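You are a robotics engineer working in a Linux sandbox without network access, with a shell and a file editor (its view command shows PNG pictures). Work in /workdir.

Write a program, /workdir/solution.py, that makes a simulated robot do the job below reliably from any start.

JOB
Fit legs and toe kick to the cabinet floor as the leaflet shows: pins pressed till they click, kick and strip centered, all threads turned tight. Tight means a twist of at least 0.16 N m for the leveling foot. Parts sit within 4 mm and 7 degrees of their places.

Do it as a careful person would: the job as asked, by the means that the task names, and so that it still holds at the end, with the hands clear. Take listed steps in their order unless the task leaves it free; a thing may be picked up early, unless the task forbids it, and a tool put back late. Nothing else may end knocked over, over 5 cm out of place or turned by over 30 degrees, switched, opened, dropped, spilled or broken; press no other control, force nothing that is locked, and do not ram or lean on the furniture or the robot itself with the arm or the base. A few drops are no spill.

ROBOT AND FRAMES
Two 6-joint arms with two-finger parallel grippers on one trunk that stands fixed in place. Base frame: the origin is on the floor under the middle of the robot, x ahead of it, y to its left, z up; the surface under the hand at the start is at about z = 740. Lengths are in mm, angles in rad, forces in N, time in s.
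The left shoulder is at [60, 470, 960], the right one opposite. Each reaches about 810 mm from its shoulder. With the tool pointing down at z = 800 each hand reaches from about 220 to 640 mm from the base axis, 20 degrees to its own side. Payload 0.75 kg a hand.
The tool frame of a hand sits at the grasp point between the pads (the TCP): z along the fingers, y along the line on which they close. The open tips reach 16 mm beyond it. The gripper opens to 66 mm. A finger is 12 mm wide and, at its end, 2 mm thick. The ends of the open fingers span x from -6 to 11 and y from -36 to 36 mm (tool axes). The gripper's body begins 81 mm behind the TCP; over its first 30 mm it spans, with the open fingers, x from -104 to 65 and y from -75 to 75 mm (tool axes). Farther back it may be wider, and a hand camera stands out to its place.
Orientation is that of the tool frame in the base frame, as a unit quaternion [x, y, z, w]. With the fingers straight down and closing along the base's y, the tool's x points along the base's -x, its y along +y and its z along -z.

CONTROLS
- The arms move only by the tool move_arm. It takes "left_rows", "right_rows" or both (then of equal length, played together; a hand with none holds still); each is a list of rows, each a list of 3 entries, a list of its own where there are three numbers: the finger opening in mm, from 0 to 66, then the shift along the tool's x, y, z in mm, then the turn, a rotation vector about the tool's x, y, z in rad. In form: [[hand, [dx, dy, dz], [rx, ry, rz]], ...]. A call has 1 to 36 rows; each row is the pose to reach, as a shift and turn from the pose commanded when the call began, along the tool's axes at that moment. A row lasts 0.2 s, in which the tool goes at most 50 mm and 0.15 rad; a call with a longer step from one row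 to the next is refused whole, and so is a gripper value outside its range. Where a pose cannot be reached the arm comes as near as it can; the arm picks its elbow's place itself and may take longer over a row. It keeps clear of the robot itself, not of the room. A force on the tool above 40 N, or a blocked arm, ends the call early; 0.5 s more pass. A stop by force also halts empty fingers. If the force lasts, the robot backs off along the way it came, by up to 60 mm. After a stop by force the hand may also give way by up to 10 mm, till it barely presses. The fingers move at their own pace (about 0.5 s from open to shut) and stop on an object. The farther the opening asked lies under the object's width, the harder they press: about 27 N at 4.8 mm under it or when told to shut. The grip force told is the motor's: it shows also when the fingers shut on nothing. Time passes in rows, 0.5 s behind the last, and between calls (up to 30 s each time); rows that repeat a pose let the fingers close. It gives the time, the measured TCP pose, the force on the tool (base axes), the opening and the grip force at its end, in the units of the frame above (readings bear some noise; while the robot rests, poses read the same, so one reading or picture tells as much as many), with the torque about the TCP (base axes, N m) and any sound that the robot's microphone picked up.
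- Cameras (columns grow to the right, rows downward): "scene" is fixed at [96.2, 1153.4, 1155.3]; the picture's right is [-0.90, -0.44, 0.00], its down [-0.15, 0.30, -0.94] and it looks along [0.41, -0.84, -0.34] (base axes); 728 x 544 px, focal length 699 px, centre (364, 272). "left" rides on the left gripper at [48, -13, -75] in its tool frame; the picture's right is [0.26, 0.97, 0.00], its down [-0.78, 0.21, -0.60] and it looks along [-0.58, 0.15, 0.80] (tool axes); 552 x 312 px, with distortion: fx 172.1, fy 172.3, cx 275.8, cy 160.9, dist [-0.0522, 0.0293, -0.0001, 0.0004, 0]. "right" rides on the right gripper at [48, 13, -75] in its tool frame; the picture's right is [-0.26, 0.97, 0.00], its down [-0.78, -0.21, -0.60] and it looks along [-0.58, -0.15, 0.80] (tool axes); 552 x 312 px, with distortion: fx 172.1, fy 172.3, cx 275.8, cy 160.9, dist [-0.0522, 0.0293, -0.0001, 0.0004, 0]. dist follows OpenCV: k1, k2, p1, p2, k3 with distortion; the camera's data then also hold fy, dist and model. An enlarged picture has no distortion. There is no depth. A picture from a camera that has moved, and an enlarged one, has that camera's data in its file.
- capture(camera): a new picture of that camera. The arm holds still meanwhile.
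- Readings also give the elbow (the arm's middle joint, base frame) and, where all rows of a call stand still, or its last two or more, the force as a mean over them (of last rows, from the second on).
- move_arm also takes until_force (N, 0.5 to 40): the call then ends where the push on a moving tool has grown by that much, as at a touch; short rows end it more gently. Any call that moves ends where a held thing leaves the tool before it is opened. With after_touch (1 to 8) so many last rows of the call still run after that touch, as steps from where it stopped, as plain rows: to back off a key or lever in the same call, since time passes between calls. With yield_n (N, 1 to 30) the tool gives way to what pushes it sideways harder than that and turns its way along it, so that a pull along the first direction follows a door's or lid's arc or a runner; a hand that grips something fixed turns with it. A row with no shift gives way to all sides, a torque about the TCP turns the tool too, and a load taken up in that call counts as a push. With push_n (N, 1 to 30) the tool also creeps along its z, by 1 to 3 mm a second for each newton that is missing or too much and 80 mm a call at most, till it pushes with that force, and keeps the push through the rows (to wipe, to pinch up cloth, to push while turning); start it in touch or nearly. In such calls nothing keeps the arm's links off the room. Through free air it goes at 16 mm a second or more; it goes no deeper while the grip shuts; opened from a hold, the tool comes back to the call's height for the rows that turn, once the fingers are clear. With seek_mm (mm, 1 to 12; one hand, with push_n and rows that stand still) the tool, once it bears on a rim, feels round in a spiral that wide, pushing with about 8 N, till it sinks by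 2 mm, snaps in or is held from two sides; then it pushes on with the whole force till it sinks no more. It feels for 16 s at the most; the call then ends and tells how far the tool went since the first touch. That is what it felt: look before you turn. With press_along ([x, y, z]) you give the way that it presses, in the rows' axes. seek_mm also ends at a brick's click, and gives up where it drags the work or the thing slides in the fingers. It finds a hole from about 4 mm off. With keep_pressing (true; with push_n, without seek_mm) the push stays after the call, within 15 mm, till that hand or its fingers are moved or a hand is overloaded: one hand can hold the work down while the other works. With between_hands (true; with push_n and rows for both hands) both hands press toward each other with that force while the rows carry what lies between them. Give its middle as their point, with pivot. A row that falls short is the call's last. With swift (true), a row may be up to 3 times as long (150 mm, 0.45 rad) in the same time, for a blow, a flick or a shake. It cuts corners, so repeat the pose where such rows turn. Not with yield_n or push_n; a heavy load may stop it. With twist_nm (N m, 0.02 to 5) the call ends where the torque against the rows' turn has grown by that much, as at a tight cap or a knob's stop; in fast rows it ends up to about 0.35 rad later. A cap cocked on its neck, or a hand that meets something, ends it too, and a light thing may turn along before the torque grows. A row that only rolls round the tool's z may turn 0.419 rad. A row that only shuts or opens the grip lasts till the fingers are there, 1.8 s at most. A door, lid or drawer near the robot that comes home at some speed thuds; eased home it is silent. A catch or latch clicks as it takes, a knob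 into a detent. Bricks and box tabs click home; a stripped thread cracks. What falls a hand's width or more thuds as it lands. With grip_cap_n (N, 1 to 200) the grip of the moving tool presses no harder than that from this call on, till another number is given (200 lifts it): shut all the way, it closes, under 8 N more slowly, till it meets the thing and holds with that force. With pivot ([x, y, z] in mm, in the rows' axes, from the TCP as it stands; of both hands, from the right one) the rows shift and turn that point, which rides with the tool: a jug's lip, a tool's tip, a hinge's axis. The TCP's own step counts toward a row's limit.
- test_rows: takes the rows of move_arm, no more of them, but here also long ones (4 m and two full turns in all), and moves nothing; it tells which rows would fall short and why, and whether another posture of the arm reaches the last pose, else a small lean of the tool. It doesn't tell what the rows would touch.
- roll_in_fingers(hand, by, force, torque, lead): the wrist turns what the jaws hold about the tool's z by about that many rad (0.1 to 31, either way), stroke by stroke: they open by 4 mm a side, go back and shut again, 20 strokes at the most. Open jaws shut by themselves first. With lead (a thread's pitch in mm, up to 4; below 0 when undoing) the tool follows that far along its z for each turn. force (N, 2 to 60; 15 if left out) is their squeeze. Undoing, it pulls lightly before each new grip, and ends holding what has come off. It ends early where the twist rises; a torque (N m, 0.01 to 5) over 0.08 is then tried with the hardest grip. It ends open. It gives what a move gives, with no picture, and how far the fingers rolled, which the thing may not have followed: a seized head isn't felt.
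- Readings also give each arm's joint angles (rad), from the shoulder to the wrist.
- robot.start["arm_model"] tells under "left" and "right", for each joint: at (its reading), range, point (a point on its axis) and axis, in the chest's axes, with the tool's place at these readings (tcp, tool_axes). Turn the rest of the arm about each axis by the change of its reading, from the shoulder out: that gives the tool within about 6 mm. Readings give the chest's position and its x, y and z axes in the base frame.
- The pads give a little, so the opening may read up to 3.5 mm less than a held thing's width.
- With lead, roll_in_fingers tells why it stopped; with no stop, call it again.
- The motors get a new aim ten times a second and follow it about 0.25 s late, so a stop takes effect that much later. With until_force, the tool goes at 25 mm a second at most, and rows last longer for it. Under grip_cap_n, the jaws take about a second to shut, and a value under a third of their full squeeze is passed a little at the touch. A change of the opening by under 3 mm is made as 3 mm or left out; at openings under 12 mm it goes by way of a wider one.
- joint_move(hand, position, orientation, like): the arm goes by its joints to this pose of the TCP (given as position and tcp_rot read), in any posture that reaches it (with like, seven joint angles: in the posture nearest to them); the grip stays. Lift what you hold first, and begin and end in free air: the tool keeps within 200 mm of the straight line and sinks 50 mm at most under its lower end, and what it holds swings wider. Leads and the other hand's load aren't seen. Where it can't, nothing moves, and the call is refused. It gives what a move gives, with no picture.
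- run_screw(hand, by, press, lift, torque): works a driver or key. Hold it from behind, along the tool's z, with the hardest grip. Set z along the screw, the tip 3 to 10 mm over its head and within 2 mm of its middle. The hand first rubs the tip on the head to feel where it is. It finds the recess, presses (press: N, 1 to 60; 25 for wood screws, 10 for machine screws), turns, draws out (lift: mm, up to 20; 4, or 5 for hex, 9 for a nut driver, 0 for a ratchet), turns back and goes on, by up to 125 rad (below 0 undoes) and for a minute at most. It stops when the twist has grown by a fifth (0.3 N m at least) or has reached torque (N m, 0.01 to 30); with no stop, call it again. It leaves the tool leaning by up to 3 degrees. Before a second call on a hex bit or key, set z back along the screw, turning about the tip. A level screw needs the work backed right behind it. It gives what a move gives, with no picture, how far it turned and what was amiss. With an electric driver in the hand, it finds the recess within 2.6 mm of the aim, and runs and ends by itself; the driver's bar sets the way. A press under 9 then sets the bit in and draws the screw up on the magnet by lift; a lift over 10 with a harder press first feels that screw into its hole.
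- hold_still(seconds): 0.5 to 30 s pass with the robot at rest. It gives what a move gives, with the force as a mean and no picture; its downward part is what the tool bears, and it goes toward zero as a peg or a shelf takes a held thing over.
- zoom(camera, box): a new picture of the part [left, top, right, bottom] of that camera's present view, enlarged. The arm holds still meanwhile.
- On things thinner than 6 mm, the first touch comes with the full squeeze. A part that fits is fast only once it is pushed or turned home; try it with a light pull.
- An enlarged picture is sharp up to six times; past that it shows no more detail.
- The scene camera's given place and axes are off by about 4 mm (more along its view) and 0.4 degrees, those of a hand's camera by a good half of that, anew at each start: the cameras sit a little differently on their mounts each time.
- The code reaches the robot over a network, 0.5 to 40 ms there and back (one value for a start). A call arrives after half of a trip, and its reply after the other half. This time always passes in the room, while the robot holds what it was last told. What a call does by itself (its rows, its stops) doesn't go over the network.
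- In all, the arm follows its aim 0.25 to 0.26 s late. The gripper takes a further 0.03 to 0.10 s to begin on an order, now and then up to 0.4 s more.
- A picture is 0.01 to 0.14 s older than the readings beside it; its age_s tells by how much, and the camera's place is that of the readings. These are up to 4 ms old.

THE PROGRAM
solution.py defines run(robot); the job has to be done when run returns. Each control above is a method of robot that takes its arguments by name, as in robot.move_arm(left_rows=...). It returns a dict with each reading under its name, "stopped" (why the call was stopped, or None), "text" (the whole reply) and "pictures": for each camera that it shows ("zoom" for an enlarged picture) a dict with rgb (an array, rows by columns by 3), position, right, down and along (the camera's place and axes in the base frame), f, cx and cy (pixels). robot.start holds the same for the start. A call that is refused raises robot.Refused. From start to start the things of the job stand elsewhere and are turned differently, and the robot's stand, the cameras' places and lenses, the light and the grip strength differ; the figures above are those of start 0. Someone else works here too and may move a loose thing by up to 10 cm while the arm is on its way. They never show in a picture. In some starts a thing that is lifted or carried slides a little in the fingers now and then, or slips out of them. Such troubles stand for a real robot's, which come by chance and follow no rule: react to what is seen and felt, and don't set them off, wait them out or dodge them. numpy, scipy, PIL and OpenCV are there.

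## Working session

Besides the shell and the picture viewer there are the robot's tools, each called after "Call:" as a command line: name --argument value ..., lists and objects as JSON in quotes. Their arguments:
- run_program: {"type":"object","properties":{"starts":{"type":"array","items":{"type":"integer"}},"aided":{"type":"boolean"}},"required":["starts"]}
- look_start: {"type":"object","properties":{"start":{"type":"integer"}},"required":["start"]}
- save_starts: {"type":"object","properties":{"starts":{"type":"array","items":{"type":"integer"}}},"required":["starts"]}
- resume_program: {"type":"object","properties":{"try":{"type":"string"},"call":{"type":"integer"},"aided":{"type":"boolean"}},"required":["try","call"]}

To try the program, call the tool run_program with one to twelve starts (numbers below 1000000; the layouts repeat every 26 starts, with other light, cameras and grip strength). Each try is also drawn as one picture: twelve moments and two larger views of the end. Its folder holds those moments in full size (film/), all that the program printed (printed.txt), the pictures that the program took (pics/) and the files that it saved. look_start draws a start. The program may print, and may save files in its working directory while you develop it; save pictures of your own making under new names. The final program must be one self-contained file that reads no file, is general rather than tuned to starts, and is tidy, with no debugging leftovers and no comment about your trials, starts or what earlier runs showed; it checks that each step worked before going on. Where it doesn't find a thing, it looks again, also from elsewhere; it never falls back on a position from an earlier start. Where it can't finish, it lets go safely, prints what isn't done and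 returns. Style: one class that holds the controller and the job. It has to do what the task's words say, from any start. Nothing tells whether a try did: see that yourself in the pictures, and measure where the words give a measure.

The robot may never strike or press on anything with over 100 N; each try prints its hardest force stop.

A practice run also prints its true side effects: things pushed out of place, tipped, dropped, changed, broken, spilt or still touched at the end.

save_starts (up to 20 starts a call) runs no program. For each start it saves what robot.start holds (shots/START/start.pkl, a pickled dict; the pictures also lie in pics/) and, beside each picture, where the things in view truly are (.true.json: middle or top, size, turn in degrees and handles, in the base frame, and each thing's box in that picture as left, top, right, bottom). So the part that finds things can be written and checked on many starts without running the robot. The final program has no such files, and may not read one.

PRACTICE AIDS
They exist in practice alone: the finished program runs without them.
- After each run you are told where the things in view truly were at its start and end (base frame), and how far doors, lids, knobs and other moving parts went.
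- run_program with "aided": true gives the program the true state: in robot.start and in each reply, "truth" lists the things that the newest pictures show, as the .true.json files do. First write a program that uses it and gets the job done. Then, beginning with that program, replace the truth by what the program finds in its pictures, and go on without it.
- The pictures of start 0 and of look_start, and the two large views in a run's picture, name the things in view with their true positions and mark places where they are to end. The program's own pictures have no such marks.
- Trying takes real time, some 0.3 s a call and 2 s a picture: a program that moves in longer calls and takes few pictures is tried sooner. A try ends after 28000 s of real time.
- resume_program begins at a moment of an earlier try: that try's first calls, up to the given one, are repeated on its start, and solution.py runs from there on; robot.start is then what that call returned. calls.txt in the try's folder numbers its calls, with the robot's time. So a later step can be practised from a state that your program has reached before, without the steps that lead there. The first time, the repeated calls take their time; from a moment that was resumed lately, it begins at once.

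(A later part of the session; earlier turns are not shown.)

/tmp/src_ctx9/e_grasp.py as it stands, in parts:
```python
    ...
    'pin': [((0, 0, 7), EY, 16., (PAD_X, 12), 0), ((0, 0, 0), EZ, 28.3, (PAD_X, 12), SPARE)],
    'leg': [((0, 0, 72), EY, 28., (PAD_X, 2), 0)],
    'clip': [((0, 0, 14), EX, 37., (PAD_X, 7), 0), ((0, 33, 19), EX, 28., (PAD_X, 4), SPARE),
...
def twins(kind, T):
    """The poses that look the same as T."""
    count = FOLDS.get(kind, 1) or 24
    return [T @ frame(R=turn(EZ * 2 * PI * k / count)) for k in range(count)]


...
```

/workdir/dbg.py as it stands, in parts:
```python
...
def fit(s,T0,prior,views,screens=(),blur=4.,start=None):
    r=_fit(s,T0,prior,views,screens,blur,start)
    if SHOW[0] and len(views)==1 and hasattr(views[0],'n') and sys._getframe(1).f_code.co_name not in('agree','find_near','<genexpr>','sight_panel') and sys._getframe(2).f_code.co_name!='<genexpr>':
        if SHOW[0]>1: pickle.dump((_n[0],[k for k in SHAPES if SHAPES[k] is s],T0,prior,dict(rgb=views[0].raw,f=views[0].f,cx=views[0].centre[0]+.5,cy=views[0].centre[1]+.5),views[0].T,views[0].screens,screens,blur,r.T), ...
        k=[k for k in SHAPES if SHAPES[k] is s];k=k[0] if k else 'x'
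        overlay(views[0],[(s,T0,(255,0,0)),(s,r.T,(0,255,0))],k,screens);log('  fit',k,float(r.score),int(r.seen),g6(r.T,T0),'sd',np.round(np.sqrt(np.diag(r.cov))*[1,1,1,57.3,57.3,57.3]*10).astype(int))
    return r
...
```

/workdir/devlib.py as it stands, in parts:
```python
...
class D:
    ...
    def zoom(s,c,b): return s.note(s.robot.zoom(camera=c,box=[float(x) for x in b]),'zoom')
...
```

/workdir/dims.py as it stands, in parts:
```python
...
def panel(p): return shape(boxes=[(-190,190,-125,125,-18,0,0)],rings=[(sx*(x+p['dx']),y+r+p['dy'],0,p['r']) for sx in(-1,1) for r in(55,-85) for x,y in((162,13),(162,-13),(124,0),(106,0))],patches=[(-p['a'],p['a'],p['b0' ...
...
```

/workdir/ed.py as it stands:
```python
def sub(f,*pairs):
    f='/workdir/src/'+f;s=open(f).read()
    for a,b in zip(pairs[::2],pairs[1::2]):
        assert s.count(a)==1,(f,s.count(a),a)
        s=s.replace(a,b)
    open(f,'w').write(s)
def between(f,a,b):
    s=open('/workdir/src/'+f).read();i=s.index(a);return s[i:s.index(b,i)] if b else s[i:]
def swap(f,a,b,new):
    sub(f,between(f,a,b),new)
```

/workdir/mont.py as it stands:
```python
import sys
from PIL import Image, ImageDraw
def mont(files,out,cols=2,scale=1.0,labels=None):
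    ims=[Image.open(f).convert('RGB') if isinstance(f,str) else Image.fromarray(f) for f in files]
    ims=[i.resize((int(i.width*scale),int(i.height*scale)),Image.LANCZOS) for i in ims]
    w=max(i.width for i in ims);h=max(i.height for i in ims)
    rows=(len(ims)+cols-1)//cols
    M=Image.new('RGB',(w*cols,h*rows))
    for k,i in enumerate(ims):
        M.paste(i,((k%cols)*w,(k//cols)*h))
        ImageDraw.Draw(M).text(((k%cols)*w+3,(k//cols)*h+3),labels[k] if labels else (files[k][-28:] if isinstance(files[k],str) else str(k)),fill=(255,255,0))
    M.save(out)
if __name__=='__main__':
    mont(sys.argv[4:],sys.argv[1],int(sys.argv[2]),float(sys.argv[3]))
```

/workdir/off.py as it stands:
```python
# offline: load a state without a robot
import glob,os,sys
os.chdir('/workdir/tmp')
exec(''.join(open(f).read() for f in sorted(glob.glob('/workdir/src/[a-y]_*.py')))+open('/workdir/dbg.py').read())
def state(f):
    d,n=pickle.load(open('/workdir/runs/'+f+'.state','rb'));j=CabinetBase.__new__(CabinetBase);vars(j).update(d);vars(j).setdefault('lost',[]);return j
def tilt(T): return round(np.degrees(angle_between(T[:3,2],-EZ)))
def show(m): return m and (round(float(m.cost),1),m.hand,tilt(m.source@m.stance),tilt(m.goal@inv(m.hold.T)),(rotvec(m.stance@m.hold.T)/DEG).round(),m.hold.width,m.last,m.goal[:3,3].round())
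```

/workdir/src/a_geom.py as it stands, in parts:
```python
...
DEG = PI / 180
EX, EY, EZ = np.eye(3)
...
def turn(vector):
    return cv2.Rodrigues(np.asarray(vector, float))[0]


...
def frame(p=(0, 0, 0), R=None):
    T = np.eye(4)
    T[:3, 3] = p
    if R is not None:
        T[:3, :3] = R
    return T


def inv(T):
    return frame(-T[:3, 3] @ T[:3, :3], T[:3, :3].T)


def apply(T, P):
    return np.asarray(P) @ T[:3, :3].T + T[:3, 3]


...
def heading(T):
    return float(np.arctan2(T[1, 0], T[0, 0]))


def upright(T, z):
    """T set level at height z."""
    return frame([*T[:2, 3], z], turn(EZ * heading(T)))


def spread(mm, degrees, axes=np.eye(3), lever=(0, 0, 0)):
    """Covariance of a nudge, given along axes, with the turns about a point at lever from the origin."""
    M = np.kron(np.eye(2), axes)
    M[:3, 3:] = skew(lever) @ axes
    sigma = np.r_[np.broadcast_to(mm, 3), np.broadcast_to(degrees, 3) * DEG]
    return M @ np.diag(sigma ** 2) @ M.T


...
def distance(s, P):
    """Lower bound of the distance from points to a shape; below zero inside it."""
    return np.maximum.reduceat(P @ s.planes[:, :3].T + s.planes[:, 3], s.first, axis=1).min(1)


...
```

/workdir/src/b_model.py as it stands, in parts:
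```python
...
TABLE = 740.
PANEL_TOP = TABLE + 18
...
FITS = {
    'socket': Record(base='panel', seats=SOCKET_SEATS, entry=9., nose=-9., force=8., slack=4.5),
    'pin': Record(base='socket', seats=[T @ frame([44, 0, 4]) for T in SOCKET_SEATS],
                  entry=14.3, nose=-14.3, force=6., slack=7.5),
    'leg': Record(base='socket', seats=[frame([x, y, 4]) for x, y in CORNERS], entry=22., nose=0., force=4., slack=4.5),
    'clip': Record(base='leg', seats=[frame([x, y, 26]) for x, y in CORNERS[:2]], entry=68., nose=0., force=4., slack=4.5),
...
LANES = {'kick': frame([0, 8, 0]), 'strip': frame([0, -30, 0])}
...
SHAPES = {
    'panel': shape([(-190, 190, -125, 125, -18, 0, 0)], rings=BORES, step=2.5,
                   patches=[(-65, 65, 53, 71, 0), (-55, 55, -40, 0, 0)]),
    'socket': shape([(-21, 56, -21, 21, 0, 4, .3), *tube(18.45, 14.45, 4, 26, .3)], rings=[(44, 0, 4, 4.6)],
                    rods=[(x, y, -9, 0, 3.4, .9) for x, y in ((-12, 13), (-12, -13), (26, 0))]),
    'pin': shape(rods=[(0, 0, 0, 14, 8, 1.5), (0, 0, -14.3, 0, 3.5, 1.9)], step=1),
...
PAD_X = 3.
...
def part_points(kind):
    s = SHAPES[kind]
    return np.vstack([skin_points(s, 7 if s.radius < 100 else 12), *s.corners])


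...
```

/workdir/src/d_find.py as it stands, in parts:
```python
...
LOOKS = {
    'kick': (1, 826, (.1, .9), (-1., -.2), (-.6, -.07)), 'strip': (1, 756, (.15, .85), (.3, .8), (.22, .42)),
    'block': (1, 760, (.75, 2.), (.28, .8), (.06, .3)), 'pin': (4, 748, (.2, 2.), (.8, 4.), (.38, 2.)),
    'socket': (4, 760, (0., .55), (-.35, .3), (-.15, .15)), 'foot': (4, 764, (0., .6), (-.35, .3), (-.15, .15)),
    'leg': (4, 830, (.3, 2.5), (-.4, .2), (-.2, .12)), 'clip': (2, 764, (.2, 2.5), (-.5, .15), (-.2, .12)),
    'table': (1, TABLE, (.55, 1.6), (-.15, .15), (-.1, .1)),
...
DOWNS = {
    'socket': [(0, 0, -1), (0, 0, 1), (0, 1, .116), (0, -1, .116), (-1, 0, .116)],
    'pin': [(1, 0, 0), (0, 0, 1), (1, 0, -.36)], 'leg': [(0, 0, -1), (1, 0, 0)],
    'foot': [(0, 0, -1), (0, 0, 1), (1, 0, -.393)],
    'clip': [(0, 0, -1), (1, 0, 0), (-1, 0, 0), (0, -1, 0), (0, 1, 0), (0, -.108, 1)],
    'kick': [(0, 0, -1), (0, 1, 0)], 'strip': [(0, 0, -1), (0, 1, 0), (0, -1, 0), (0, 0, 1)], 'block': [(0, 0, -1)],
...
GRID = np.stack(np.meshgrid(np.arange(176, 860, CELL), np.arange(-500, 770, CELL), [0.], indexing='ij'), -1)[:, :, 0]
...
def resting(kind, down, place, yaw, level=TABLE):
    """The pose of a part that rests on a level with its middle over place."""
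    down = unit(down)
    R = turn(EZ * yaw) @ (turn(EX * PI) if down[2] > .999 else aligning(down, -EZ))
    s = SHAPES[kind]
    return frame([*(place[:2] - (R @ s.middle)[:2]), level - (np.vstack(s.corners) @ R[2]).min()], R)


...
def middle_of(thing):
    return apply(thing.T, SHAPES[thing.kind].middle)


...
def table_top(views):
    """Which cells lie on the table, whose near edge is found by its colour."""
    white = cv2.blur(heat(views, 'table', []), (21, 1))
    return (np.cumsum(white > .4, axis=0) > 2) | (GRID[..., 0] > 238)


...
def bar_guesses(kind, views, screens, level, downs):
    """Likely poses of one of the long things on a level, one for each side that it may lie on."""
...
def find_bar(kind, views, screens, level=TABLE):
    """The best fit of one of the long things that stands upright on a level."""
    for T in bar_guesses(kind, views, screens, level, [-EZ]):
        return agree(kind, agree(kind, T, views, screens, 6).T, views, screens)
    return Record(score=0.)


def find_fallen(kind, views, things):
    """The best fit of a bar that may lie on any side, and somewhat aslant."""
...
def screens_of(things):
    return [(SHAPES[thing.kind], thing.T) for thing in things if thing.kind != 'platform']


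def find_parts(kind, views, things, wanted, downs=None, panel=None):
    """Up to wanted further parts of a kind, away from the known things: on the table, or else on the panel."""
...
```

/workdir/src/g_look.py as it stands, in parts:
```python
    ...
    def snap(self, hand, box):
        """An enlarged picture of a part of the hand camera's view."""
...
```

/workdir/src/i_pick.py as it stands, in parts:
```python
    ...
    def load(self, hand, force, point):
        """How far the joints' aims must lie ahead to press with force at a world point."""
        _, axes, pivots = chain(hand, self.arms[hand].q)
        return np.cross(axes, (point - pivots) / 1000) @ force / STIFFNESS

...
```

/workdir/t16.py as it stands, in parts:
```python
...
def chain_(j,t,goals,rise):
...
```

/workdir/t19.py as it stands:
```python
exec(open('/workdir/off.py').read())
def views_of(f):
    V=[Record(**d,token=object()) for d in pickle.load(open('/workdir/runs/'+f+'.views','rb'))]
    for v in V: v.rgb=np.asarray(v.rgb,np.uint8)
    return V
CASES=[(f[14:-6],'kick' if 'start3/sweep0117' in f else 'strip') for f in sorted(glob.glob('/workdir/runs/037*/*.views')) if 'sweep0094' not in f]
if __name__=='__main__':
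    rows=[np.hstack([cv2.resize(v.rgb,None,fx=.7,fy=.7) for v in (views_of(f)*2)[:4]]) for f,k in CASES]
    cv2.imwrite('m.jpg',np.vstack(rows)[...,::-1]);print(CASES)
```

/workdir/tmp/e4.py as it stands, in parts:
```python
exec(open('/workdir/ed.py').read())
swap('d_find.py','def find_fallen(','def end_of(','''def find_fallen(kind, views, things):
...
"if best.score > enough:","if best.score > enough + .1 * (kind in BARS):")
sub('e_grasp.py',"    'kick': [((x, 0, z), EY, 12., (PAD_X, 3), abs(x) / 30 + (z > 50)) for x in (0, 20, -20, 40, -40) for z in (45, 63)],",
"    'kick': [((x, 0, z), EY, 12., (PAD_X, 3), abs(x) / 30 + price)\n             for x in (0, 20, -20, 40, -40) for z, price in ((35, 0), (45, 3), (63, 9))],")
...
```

```bash
cd /workdir; cat > t23.py <<'EOF'
exec(open('/workdir/t19.py').read().split("CASES")[0]);exec(open('/workdir/t16.py').read().split("if __name__")[0].split('\n',1)[1])
j=state('039_start8/sweep0178');V=views_of('039_start8/sweep0178')
t0=time.time();top=table_top(V);print('edge',[GRID[top[:,c].argmax(),0,0] for c in range(0,318,20)],time.time()-t0)
f=find_parts('pin',V,j.things,1);print([(middle_of(p).round(),round(p.score,2)) for p in f])
j.things+=f;print(chain_(j,f[0],twins('pin',j.panel.T@FITS['pin'].seats[0]),44))
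V=views_of('039_start8/sweep0214')+views_of('039_start8/sweep0237');t0=time.time();top=table_top(V);print('edge',[GRID[top[:,c].argmax(),0,0] for c in range(0,318,20)],time.time()-t0)
j=state('039_start8/sweep0178')
for k in ('pin','socket','foot','leg','clip'):
    t0=time.time();print(k,[(middle_of(p).round(),round(p.score,2)) for p in find_parts(k,V,[t for t in j.things if t.kind!=k or t.fitted],LOOKS[k][0])],round(time.time()-t0))
b=find_bar('strip',V,screens_of(t for t in j.things if t.kind in('panel','kick')));print(middle_of(b),b.score)
j=state('039_start14/sweep0403');V=views_of('039_start14/sweep0403');top=table_top(V);print('edge',[GRID[top[:,c].argmax(),0,0] for c in range(0,318,20)])
f=find_parts('leg',V,j.things,1,DOWNS['leg']);j.things+=f;print(f[0].T.round(2),f[0].score);print(chain_(j,f[0],twins('leg',j.panel.T@FITS['leg'].seats[0]),52))
EOF
python3 t23.py | sed 's/np.float64//g;s/array//g'
```

```text
edge [(240.0), (240.0), (240.0), (240.0), (240.0), (240.0), (240.0), (240.0), (240.0), (240.0), (240.0), (196.0), (196.0), (196.0), (196.0), (196.0)] 0.017020225524902344
[(([220., 535., 748.]), (0.74))]
['10l:40/50']
edge [(200.0), (184.0), (204.0), (200.0), (200.0), (204.0), (200.0), (196.0), (204.0), (196.0), (192.0), (204.0), (192.0), (192.0), (196.0), (196.0)] 0.16525650024414062
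pin [(([538., 590., 748.]), (0.79)), (([266., 394., 754.]), (0.76)), (([218., 536., 748.]), (0.74)), (([491., 640., 748.]), (0.72))] 3
socket [] 15
foot [(([ 478., -120.,  752.]), (0.85)), (([ 608., -123.,  752.]), (0.85)), (([ 296., -394.,  752.]), (0.81)), (([385., -99., 752.]), (0.8))] 2
leg [(([ 430., -187.,  791.]), (0.69)), (([ 699., -108.,  791.]), (0.68)), (([ 260., -249.,  791.]), (0.64)), (([245., -95., 791.]), (0.55))] 4
clip [(([364., 695., 754.]), (0.74)), (([579., 440., 754.]), (0.73))] 8
[508.  171.9 748. ] 0.8688661734143719
edge [(204.0), (240.0), (240.0), (240.0), (240.0), (240.0), (240.0), (240.0), (240.0), (240.0), (240.0), (240.0), (240.0), (240.0), (240.0), (240.0)]
[[  -0.    -0.4   -0.9  344. ]
 [   0.    -0.9    0.4 -318.4]
 [  -1.     0.     0.   754. ]
 [   0.     0.     0.     1. ]] 0.6570449452318158
[None]
```

```bash
cd /workdir; cat > /tmp/e1.py <<'EOF'
exec(open('/workdir/ed.py').read())
sub('e_grasp.py',"'leg': [((0, 0, 72), EY, 28., (PAD_X, 2), 0)],","'leg': [((0, 0, 72), EY, 28., (PAD_X, 2), 0), ((0, 0, 72), EY, 28., (PAD_X, 9), 3)],")
EOF
python3 /tmp/e1.py; cat > t24.py <<'EOF'
exec(open('/workdir/t16.py').read().split("if __name__")[0])
rng=np.random.default_rng(int(sys.argv[1]));prev={'socket':'socket1','pin':'pin1','leg':'leg0','clip':'leg3','foot':'foot0'}
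for kind in sys.argv[3:]:
    t0=time.time();bad=[];n=0;lens=[]
    while n<int(sys.argv[2]):
        run='039_start%d'%rng.choice([13,20,21,22,11,12,43,44]);j=state(run+'/'+prev[kind])
        loose=[t for t in j.things if t.kind==kind and not t.fitted];t=loose[rng.integers(len(loose))]
        slot=4-len(loose) if kind!='clip' else 0
        goal=j.panel.T@FITS[kind].seats[slot]
        a=rng.random();p=middle_of(t)*(1-a)+a*goal[:3,3]+rng.normal(0,35,3)
        lv=PANEL_TOP if distance(SHAPES['panel'],apply(inv(j.panel.T),[[*p[:2],750]]))[0]<-5 else TABLE
        k=rng.integers(len(DOWNS[kind]));t.T=resting(kind,DOWNS[kind][k],p,rng.random()*6.3,lv)
        if p[0]<215 or min(distance(SHAPES[o.kind],apply(inv(o.T)@t.T,part_points(kind))).min() for o in j.things if o is not t and (o.kind!='panel' or lv==TABLE))<1: continue
        n+=1;r=chain_(j,t,twins(kind,goal),FITS[kind].entry+30);lens.append(len(r))
        if r[-1] in(None,'LOOP'):
            near=sorted((round(distance(SHAPES[o.kind],apply(inv(o.T)@t.T,part_points(kind))).min()),o.kind) for o in j.things if o is not t and (o.kind!='panel' or lv==TABLE))[:2]
            bad.append(f'{run[9:]} down{k} {p[:2].round()} lv{lv:.0f} {r} {near}')
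    print(kind,'fail',len(bad),'of',n,'carries',np.bincount(lens),'t',round(time.time()-t0));print('   '+'\n   '.join(bad),flush=True)
EOF
(OMP_NUM_THREADS=1 python3 t24.py 1 50 leg pin clip > /tmp/a.txt &  OMP_NUM_THREADS=1 python3 t24.py 2 50 foot socket > /tmp/b.txt; wait); cat /tmp/a.txt /tmp/b.txt
```

```text
leg fail 2 of 50 carries [ 0 39 11] t 91
   22 down1 [625. -88.] lv740 [None] [(11, 'leg'), (11, 'strip')]
   43 down1 [ 664. -121.] lv740 [None] [(21, 'strip'), (32, 'foot')]
pin fail 1 of 50 carries [ 0 27 23] t 91
   12 down2 [223. 188.] lv740 [None] [(2, 'panel'), (21, 'socket')]
clip fail 10 of 50 carries [ 0 22 19  9] t 138
   12 down1 [440. 278.] lv740 [None] [(16, 'panel'), (35, 'socket')]
   22 down2 [549. 436.] lv740 [None] [(44, 'panel'), (49, 'clip')]
   44 down2 [512. 416.] lv740 [None] [(50, 'block'), (77, 'strip')]
   13 down0 [633. 150.] lv740 [None] [(11, 'kick'), (12, 'stand')]
   43 down2 [476. 391.] lv740 [None] [(64, 'block'), (90, 'strip')]
   22 down2 [630. 343.] lv740 [None] [(10, 'strip'), (17, 'kick')]
   12 down1 [603. 383.] lv740 [None] [(7, 'clip'), (56, 'strip')]
   21 down2 [401. 441.] lv740 [None] [(12, 'panel'), (13, 'clip')]
   11 down5 [586. 344.] lv740 [None] [(2, 'strip'), (4, 'panel')]
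   22 down1 [532. 347.] lv758 [None] [(23, 'socket'), (30, 'leg')]
foot fail 13 of 50 carries [ 0 39 11] t 34
   20 down1 [ 471. -103.] lv740 [None] [(44, 'foot'), (79, 'panel')]
   22 down1 [ 333. -151.] lv740 [None] [(67, 'foot'), (101, 'panel')]
   20 down1 [ 453. -121.] lv740 [None] [(75, 'foot'), (97, 'panel')]
   13 down1 [ 321. -255.] lv740 [None] [(75, 'panel'), (94, 'socket')]
   11 down1 [405.  25.] lv758 [None] [(9, 'socket'), (16, 'leg')]
   20 down2 [424.  10.] lv758 [None] [(11, 'socket'), (14, 'clip')]
   20 down2 [ 628. -150.] lv740 [None] [(53, 'strip'), (64, 'foot')]
   20 down0 [522.  48.] lv758 [None] [(2, 'clip'), (2, 'socket')]
   20 down1 [ 539. -126.] lv740 [None] [(9, 'foot'), (43, 'strip')]
   20 down1 [458. -67.] lv740 [None] [(43, 'panel'), (62, 'socket')]
   22 down1 [503. -82.] lv740 [None] [(36, 'panel'), (50, 'strip')]
   22 down2 [ 719. -183.] lv740 [None] [(80, 'kick'), (105, 'leaflet')]
   11 down1 [ 454. -153.] lv740 [None] [(116, 'strip'), (122, 'panel')]
socket fail 0 of 50 carries [ 0 10 32  8] t 76
   
```

```bash
cd /workdir; sed -n '/STEP kick 0/,$p' runs/039_start12/log.txt | grep -vE "fit (panel|kick)|settle|trace" | cut -c1-170 | head -32; grep -n "TROUBLE" -B6 -A8 runs/039_start13/log.txt | cut -c1-150 | head -24
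```

```text
[5881 #826] STEP kick 0
[5884 #826] PICK strip [519. 150. 748.] left cost 0.38 last True tilt 0 0 swing [0. 0. 0.] w 19.2 to [322.  52. 758.]
[5920 #830]   fit strip 0.95 194 [ 0.7 -1.5  0.6 -0.1 -0.1  0. ] sd [ 1 32  9  5  6  1]
[5945 #835]   fit strip 0.94 60 [-0.   0.3 -0.7 -0.  -0.2 -0.1] sd [20  2 10  7 14  4]
[6016 #841] PICK kick [594.  44. 786.] left cost 9.7 last True tilt 28 29 swing [-14.  -0.   0.] w 12.0 to [439.  46. 814.]
[6276 #858]   shift [ 0.5  0.6  2.2  0.1 -0.1  0. ]
[6314 #859]   sink 0 -0.15 [ 0.9 -0.2 -0.2 -0.1  0.1  0. ] [ 1.4 -0.9 10.7]
[6385 #864] BAR True [ 2.2 -0.  -0.3 -2.5 -0.   0.1]
[6518 #871]   shift [ 0.1 -0.3  0.7 -0.1 -0.2 -0.1]
[6536 #872]   sink 0 -0.24 [-1.8  1.3 -0.2 -0.1 -0.1 -0.2] [ 2.1 -2.   4.7]
[6572 #877] BAR True [-0.7 -0.9  0.3 -2.6 -0.1  0.2]
[6572 #877] DONE kick 0 clock 1337.7
[6572 #877] STATE kick0
[6572 #877] STEP strip 0
[6572 #877] PICK strip [322.  51. 766.] left cost 2.55 last True tilt 15 22 swing [-0.  0. -0.] w 19.2 to [449.  46. 869.]
[6582 #880]   fit strip 0.88 156 [ 0.6 -1.1 -0.6 -0.1 -0.4  0.1] sd [ 2 39  8  4  6  1]
[6605 #884]   fit strip 0.92 60 [-0.1  0.3 -0.5  0.   0.2  0. ] sd [20  4 12  7 10  4]
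[6615 #885] TEXT move_arm stopped in row 4 (left hand): the held thing left the tool; the commanded pose is now the measured one
[6615 #885] TROUBLE RuntimeError('the left hand was stopped on its way') travel:1107 < hover:1561 < aim:1703 < hook:1768 < insert:2099
[6615 #885] RECOVER [('left', 0.0, True), ('right', 61.4, False)]
[6628 #890] STATE sweep0890
[6630 #890] rediscover strip [357.   44.2 767.1]
[6630 #890] PICK strip [357.  44. 767.] left cost 17.7 last False tilt 4 90 swing [ 0. -0.  0.] w 16.0 to [344. 201. 876.]
[6643 #893]   fit strip 0.83 172 [ 0.5  5.2  3.6  0.2 -0.5  0.1] sd [ 3 33  9  5  5  1]
[6666 #897]   fit strip 0.72 82 [-0.5 -1.1 -4.2  1.6  2.8 -0.5] sd [20  2  7  6 13  3]
[6745 #906] PICK strip [344. 200. 884.] left cost 2.25 last True tilt 20 25 swing [ 0. -0. -0.] w 19.2 to [449.  46. 869.]
[6763 #910]   fit strip 0.21 152 [ 3.7 -2.4  2.  -0.2 -0.5 -0.3] sd [41  3 10  7  4  2]
[6770 #914] STATE sweep0914
[6793 #922] STATE sweep0922
[6887 #950] STATE sweep0950
[6897 #950] rediscover strip [437.2 702.  750.3]
[6897 #950] PICK strip [437. 702. 750.] left cost 16.79 last False tilt 2 90 swing [-0.  0. -0.] w 16.0 to [344. 201. 876.]
238-[3051 #515]   fit kick 0.66 34 [ 0.6  0.5  1.5 -0.5 -0.1  0.2] sd [19  5 10  5  5  5]
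239-[3098 #518]   fit kick 0.9 31 [ 0.   0.1  0.  -0.1  0.   0.1] sd [19  6 10  6  5  5]
240-[3118 #524] PICK clip [657.  84. 754.] left cost 25.36 last False tilt 35 30 swing [-4. 18. 24.] w 37.0 to [312.  29. 758.]
241-[3137 #528]   fit clip 0.73 328 [-2.   0.3 -0.3  0.1 -0.1  0.2] sd [1 1 1 2 2 1]
242-[3149 #531] settle [-5.6 -2.4 -5.1] trim [11. 11. 14.  2.  2. -4.]
243-[3159 #534]   fit clip 0.22 249 [-0.1  0.5  5.4  1.  -0.6  0.9] sd [2 2 3 4 2 2]
244:[3160 #535] TROUBLE RuntimeError('the clip does not lie in the fingers as it should') measure_held:1618 < sight_held:1624 < pick:1651
245-[3160 #535] RECOVER [('left', 38.2, True), ('right', 37.4, False)]
246-[3160 #535] ASIDE clip
247-[3211 #541] PICK clip [401.  18. 772.] right cost 2.75 last True tilt 10 10 swing [ 0.  0. -0.] w 37.0 to [ 392. -117.  784.]
248-[3235 #545]   fit clip 0.76 258 [-1.  -4.7 -1.   0.1 -0.1 -0.6] sd [1 2 2 3 3 1]
249-[3238 #546] settle [1.  1.1 0.3] trim [ 0. -1.  5.  0. -8.  3.]
250-[3259 #549]   fit clip 0.76 299 [ 0.2 -0.3 -1.6 -0.2  0.3 -1.3] sd [1 1 1 3 1 1]
251-[3281 #552]   fit clip 0.73 299 [-0.  -0.  -0.1  0.1 -0.3  0.1] sd [1 1 1 3 1 2]
252-[3294 #555] settle [ 0.1  1.3 -0.5] trim [-0. -1.  7. -2. -7.  3.]
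```

View /workdir/runs/039_start12/film.png

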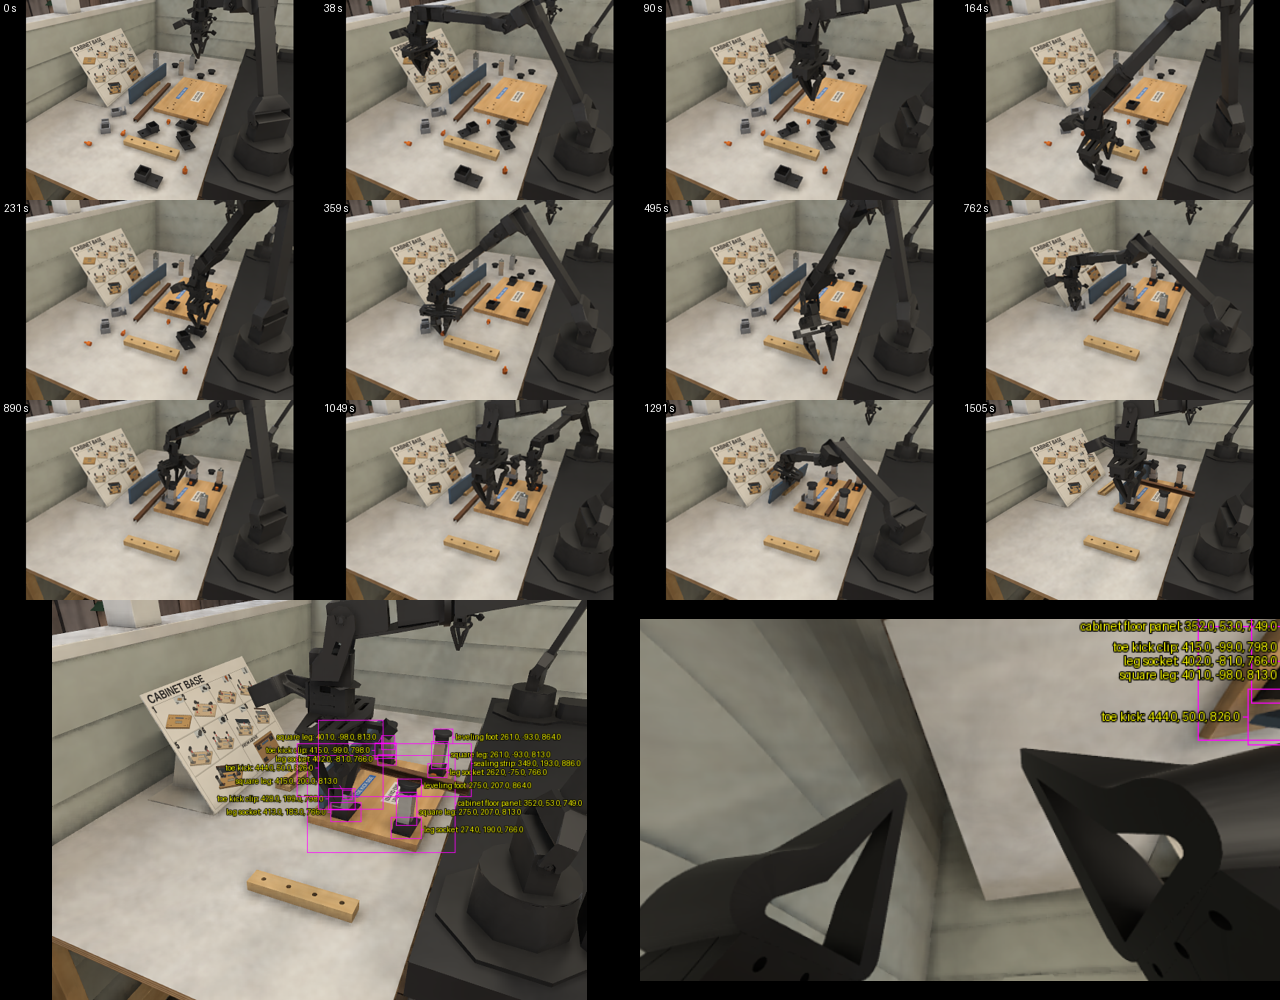

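```bash
cd /workdir; ls runs/039_start12/ov | awk -F_ '$1>=885' | tr '\n' ' '; sed -n '/#897/,/#910/p' runs/039_start12/log.txt | cut -c1-150;  awk '$1>=898 && $1<=906' runs/039_start12/replies.txt | cut -c1-200; python3 mont.py tmp/m.png 2 0.75 runs/039_start12/ov/089[3-9]* runs/039_start12/ov/09[01]*
```

```text
0893_strip.jpg 0897_strip.jpg 0910_strip.jpg 0953_strip.jpg 0967_strip.jpg [6666 #897]   fit strip 0.72 82 [-0.5 -1.1 -4.2  1.6  2.8 -0.5] sd [20  2  7  6 13  3]
[6745 #906] PICK strip [344. 200. 884.] left cost 2.25 last True tilt 20 25 swing [ 0. -0. -0.] w 19.2 to [449.  46. 869.]
[6763 #910]   fit strip 0.21 152 [ 3.7 -2.4  2.  -0.2 -0.5 -0.3] sd [41  3 10  7  4  2]
898 move_arm {} 1373.1 None 
899 move_arm {} 1380.8 None 
900 move_arm {} 1383.6 None 
901 move_arm {} 1384.5 None 
902 move_arm {} 1385.9 None 
903 move_arm {} 1386.8 None 
904 move_arm {} 1387.8 None 
905 move_arm {} 1389.1 None 
906 move_arm {} 1390.2 None 
```

View /workdir/tmp/m.png

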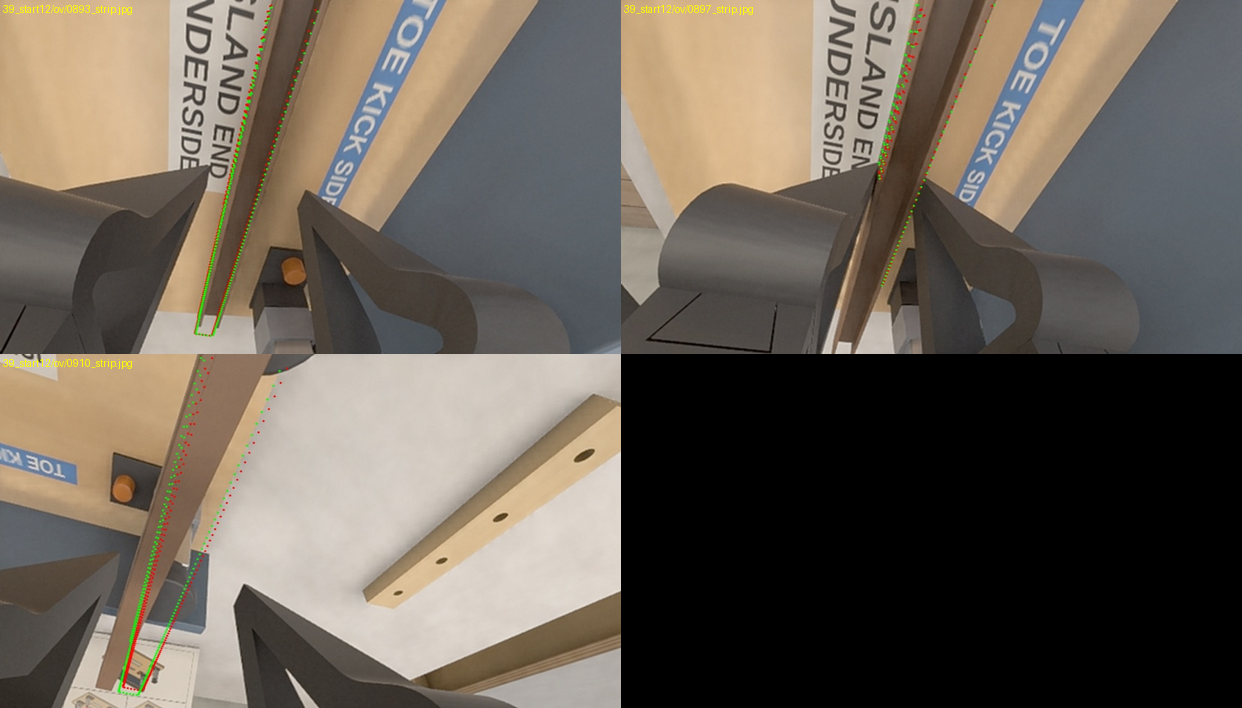

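```bash
cd /workdir; sed -n 52,188p src/c_vis.py; ls runs/039_start12/pics | sed -n '1,4p'; cat runs/039_start12/pics/$(ls runs/039_start12/pics | grep json | tail -1) | head -c 600
```

```text
    gx, gy = (cv2.Sobel(image, -1, *d, scale=1 / 8) for d in ((1, 0), (0, 1)))
    return gx, gy, max(float(np.median(np.sqrt((gx[::2, ::2] ** 2 + gy[::2, ::2] ** 2).mean(2)))), .3)


def project(view, P):
    Y = (P - view.T[:3, 3]) @ view.T[:3, :3]
    depth = np.maximum(Y[..., 2:], 1.)
    return Y[..., :2] / depth * view.f + view.centre, depth[..., 0]


def on_plane(view, uv, z):
    """Where the rays through pixels meet a level plane."""
    uv = np.asarray(uv, float)
    ray = np.concatenate([(uv - view.centre) / view.f, np.ones_like(uv[..., :1])], -1) @ view.T[:3, :3].T
    return view.T[:3, 3] + ray * ((z - view.T[2, 3]) / np.minimum(ray[..., 2:], -1e-3))


def in_picture(view, uv, margin=3):
    return ((uv > margin) & (uv < view.size - 1 - margin)).all(-1)


def sample(image, uv):
    uv = uv.astype(np.float32)
    return cv2.remap(image, uv[..., 0], uv[..., 1], cv2.INTER_LINEAR, borderMode=cv2.BORDER_REPLICATE)


def unscreened(view, P, screens=()):
    free = np.ones(len(P), bool)
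    for s, T in [*view.screens, *screens]:
        back = inv(T)
        free &= ~hidden(s, apply(back, P), apply(back, view.T[:3, 3]))
    return free


def visible_edges(view, s, T, screens=()):
    """Edge points of a posed shape in view: world points, pixel normals and weights."""
    P, D, weight = outline(s, apply(inv(T), view.T[:3, 3]))
    P, D = apply(T, P), D @ T[:3, :3].T
    uv, depth = project(view, P)
    along = project(view, P + .1 * D)[0] - uv
    length = np.linalg.norm(along, axis=1) * 10
    keep = in_picture(view, uv) & (depth > 20)
    keep[keep] = unscreened(view, P[keep], screens)
    weight = weight * np.minimum(1, length * s.step / 2) * np.minimum(1, 2 * length * depth / view.f)
    return P[keep], unit(along[keep])[:, ::-1] * [1, -1], weight[keep]


def edge_peaks(view, uv, normal, reach):
    """Along each normal: the offsets and strengths (0 to 1) of the edges that cross it."""
    offsets = np.arange(-reach - 1, reach + 2, dtype=float)
    line = uv[:, None] + offsets[:, None] * normal[:, None]
    tangent = (normal[:, ::-1] * [1, -1])[:, None]
    *slopes, grain = gradients(view)
    gx, gy = (sum(sample(g, line + t * tangent) for t in (-1.2, 0, 1.2)) / 3 for g in slopes)
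    nx, ny = normal[:, None, :1], normal[:, None, 1:]
    across = np.sqrt(((gx * nx + gy * ny) ** 2).mean(2))
    astray = np.sqrt(((gx * ny - gy * nx) ** 2).mean(2))
    a, b, c = across[:, :-2], across[:, 1:-1], across[:, 2:]
    peak = (b > a) & (b >= c) & (astray[:, 1:-1] < .45 * b)
    sharp = np.maximum(b - .8 * np.minimum(np.roll(across, 3, 1), np.roll(across, -3, 1))[:, 1:-1], 0)
    fine = np.clip(.5 * (a - c) / np.minimum(a - 2 * b + c, -1e-6), -.5, .5)
    return offsets[1:-1] + fine, peak * sharp ** 2 / (sharp ** 2 + (2 * grain) ** 2)


def fit(s, T0, prior, views, screens=(), blur=4., start=None):
    """The pose near T0 (covariance prior) that lays the shape's edges on those of the pictures.

    blur is how many pixels the start may be off. The result also tells the share of the edges
    that were found (score), how much of them was in view (seen) and the covariance (cov).
    """
    T, stiff = T0 if start is None else start, np.linalg.inv(prior)
    result = Record(T=T, score=0., seen=0., cov=prior, info=0 * stiff)
    for sigma in [*np.geomspace(max(blur, .8), .8, 2 + int(2 * np.log2(max(blur, 1)))), .7]:
        found = []
        for view in views:
            P, normal, weight = visible_edges(view, s, T, screens)
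            if len(P):
                uv = project(view, P)[0]
                found.append((view, apply(inv(T), P), normal, weight, uv,
                              *edge_peaks(view, uv, normal, int(2.5 * sigma + 1))))
        if not found:
            return result
        for _ in range(3):
            H, g, hit, total = np.zeros((6, 6)), np.zeros(6), 0, 0
            for view, local, normal, weight, uv0, offset, strength in found:
                P = apply(T, local)
                uv, depth = project(view, P)
                miss = offset - ((uv - uv0) * normal).sum(1)[:, None]
                like = strength * np.exp(-.5 * (miss / sigma) ** 2)
                mass = like.sum(1)
                pull = np.c_[normal * view.f, -((uv - view.centre) * normal).sum(1)] / depth[:, None] @ view.T[:3, :3].T
                J = np.c_[pull, np.cross(P - T[:3, 3], pull)]
                w = weight ** 2 * mass / (mass + .15) / (2 * sigma ** 2 + 1)
                H += J.T @ (J * w[:, None])
                g += J.T @ (w * (like * miss).sum(1) / (mass + 1e-9))
                hit += weight @ (strength * np.exp(-.5 * (miss / 1.2) ** 2)).max(1)
                total += weight.sum()
            T = nudged(T, np.linalg.solve(H + stiff, g - stiff @ gap(T, T0)))
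        result = Record(T=T, score=hit / max(total, 1e-6), seen=total, cov=np.linalg.inv(H + stiff), info=H)
    return result


@recent(60)
def ridges(view):
    """For each pixel, how clear an edge runs through it and in which direction, both from 0 to 255."""
    gx, gy, grain = gradients(view)
    xx, xy, yy = ((a * b).mean(2) for a, b in ((gx, gx), (gx, gy), (gy, gy)))
    size, angle = np.sqrt(xx + yy), .5 * np.arctan2(2 * xy, xx - yy)
    normal = np.stack([np.cos(angle), np.sin(angle)], -1)
    grid = np.stack(np.meshgrid(*map(np.arange, view.size)), -1)
    near = [sample(size, grid + k * normal) for k in (-1, 1, -3, 3)]
    sharp = np.maximum(size - .8 * np.minimum(*near[2:]), 0) * (size >= np.maximum(*near[:2]))
    return np.uint8(255 * sharp ** 2 / (sharp ** 2 + (3 * grain) ** 2)), np.uint8(angle % PI / PI * 255)


@recent(16)
def soft_ridges(view, radius):
    """Eight maps, one for each edge direction, of how near a clear edge lies, from 0 to 255."""
    strength, angle = ridges(view)
    shares = np.float32(np.maximum(np.cos(2 * PI * (np.arange(256) / 255 - np.arange(8)[:, None] / 8)), 0) ** 3)
    return np.uint8([np.minimum(cv2.GaussianBlur(strength * share[angle], (0, 0), radius) * 2.5 * radius, 255)
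                     for share in shares])


def vote(view, s, T, shifts, grid, screens=(), most=90):
    """For each shift of the posed shape, the share of its edges near edges of the picture; and their weight."""
    P, normal, weight = visible_edges(view, s, T, screens)
    if weight.sum() < 4:
        return np.zeros(len(shifts)), 0.
    total, pick = weight.sum(), np.linspace(0, len(P) - 1, min(most, len(P))).astype(int)
    P, normal, weight = P[pick], normal[pick], weight[pick]
    uv, depth = project(view, P + shifts[:, None])
    maps = soft_ridges(view, int(np.clip(round(.5 * grid * view.f / np.median(depth)), 1, 6)))
    u, v = np.moveaxis(np.clip(np.rint(uv), 0, view.size - 1).astype(int), -1, 0)
    direction = np.rint(np.arctan2(normal[:, 1], normal[:, 0]) * 8 / PI).astype(int) % 8
    return (maps[direction, v, u] * in_picture(view, uv, 0)) @ weight / weight.sum() / 255, total

000_left.json
000_left.png
000_right.json
000_right.png
{"position": [429.7, 619.8, 1058.3], "right": [-0.2275, 0.9723, 0.0548], "down": [0.8059, 0.1564, 0.5709], "along": [0.5465, 0.174, -0.8192], "f": 323.4, "cx": 275.8, "cy": 310.5, "age_s": 0.027}
```

```bash
cd /workdir; ls runs/039_start12/pics | wc -l; ls runs/039_start12/pics | grep png | tail -70 | tr '\n' ' '; grep -n zoom runs/039_start12/calls.txt | awk -F: '$1>876' | cut -c1-60 | head -14
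```

```text
384
510_zoom.png 515_zoom.png 518_zoom.png 521_zoom.png 529_zoom.png 531_zoom.png 532_zoom.png 535_zoom.png 540_zoom.png 551_zoom.png 556_zoom.png 559_zoom.png 562_zoom.png 571_zoom.png 576_zoom.png 581_zoom.png 591_zoom.png 596_zoom.png 599_zoom.png 602_zoom.png 611_zoom.png 646_zoom.png 663_zoom.png 667_zoom.png 670_zoom.png 673_zoom.png 682_zoom.png 719_zoom.png 731_zoom.png 735_zoom.png 746_zoom.png 752_zoom.png 755_zoom.png 758_zoom.png 767_zoom.png 803_zoom.png 816_zoom.png 822_zoom.png 825_zoom.png 829_zoom.png 838_zoom.png 873_zoom.png 887_zoom.png 892_zoom.png 901_zoom.png 906_zoom.png 909_zoom.png 922_zoom.png 935_zoom.png 938_zoom.png 942_zoom.png 946_zoom.png 948_zoom.png 952_zoom.png 956_zoom.png 969_zoom.png 971_zoom.png 973_zoom.png 975_zoom.png 977_zoom.png 979_zoom.png 981_zoom.png 983_zoom.png 985_zoom.png 987_zoom.png 989_zoom.png 991_zoom.png 993_zoom.png 995_zoom.png 997_zoom.png 877:877 1337.7 s zoom
880:880 1342.7 s zoom
884:884 1346.7 s zoom
888:888 1353.0 s zoom
890:890 1354.3 s zoom
893:893 1361.2 s zoom
897:897 1365.1 s zoom
910:910 1399.6 s zoom
912:912 1401.2 s zoom
914:914 1402.6 s zoom
916:916 1405.8 s zoom
918:918 1407.8 s zoom
920:920 1410.4 s zoom
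922:922 1412.2 s zoom
```

```bash
cd /workdir; grep -c zoom runs/039_start12/calls.txt; ls runs/039_start12/pics | grep -c zoom.png; ls runs/039_start12/pics | grep png | sort -n | tail -5; cat > pic.py <<'EOF'
import json
def picture(run,call):
    calls=[int(l.split()[0]) for l in open('/workdir/runs/%s/calls.txt'%run) if 'zoom' in l and l[0].isdigit()]
    files=sorted(glob.glob('/workdir/runs/%s/pics/*zoom.png'%run),key=lambda f:int(f.split('/')[-1].split('_')[0]))
    assert len(files)==len(calls),(len(files),len(calls))
    f=files[calls.index(call)];return {**json.load(open(f[:-3]+'json')),'rgb':cv2.imread(f)[...,::-1]}
def hand_view(j,run,call,hand,width):
    p=picture(run,call);j.robot=Record(zoom=lambda **k:{'pictures':{'zoom':p}});j.arms[hand].width=width
    return j.snap(hand,[0,0,1,1])
EOF
cat > t25.py <<'EOF'
exec(open('/workdir/t19.py').read().split("CASES")[0]);exec(open('/workdir/pic.py').read())
run='039_start12';j=state(run+'/sweep0890');V=views_of(run+'/sweep0890');s=SHAPES['strip'];sc=screens_of(j.things)
for T in bar_guesses('strip',V,sc,PANEL_TOP,DOWNS['strip']):
    f=fit(s,T,spread([6,6,4],[1.5,1.5,3],upright(T,0)[:3,:3],T[:3,:3]@s.middle),V,sc,8);print(f.T[2,:3].round(1),apply(f.T,s.middle),round(f.score,2),round(f.seen),round(f.seen*(f.score-.6)+100*f.score))
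T0=find_fallen('strip',V,j.things).T
def rolls(T,level): return [resting('strip',d,apply(T,s.middle),heading(T),level) for d in DOWNS['strip']]
lane=j.panel.T@LANES['strip']
for call,T,level in ((893,T0,PANEL_TOP),(880,lane,PANEL_TOP),(910,frame([346,192,876],turn(EZ*172*DEG)),876)):
    v=hand_view(j,run,call,'left',44);print(call)
    for P in rolls(T,level):
        f=fit(s,P,spread([5,5,1.5],[.7,.7,5],lever=apply(P,s.middle)-P[:3,3]),[v],sc,v.f/35)
        print('  ',f.T[2,:3].round(1),apply(f.T,s.middle),round(f.score,2),round(f.seen),round(f.score*f.seen))
EOF
python3 t25.py
```

```text
189
189
1006_zoom.png
1008_zoom.png
1010_zoom.png
1013_zoom.png
1027_zoom.png
[ 0.  -0.1  1. ] [357.6  44.5 765.5] 0.61 444 66
[ 0. -1. -0.] [357.8  44.4 764.8] 0.72 303 107
[0.  1.  0.1] [357.   44.2 767.1] 0.72 646 150
[ 0.  0. -1.] [358.9  39.7 764.6] 0.67 617 114
893
   [0. 0. 1.] [359.5  41.8 766.5] 0.78 183 142
   [ 0. -1. -0.] [358.1  43.6 766.1] 0.82 181 149
   [0.  1.  0.1] [357.6  49.6 770.1] 0.83 266 221
   [ 0.  0. -1.] [360.2  51.5 767. ] 0.84 291 244
880
   [0. 0. 1.] [323.   50.4 765.4] 0.9 157 141
   [ 0. -1. -0.] [321.2  50.3 776.3] 0.78 257 200
   [-0.  1.  0.] [322.9  62.4 770.9] 0.74 178 131
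   [ 0. -0. -1.] [320.1  49.9 776. ] 0.49 213 104
910
   [-0. -0.  1.] [350.3 192.9 884.9] 0.44 173 75
   [-0. -1. -0.] [347.2 190.9 885.4] 0.8 151 121
   [-0.  1.  0.] [345.  190.8 887.1] 0.82 149 122
   [-0.  0. -1.] [346.4 189.6 885.8] 0.48 220 106
```

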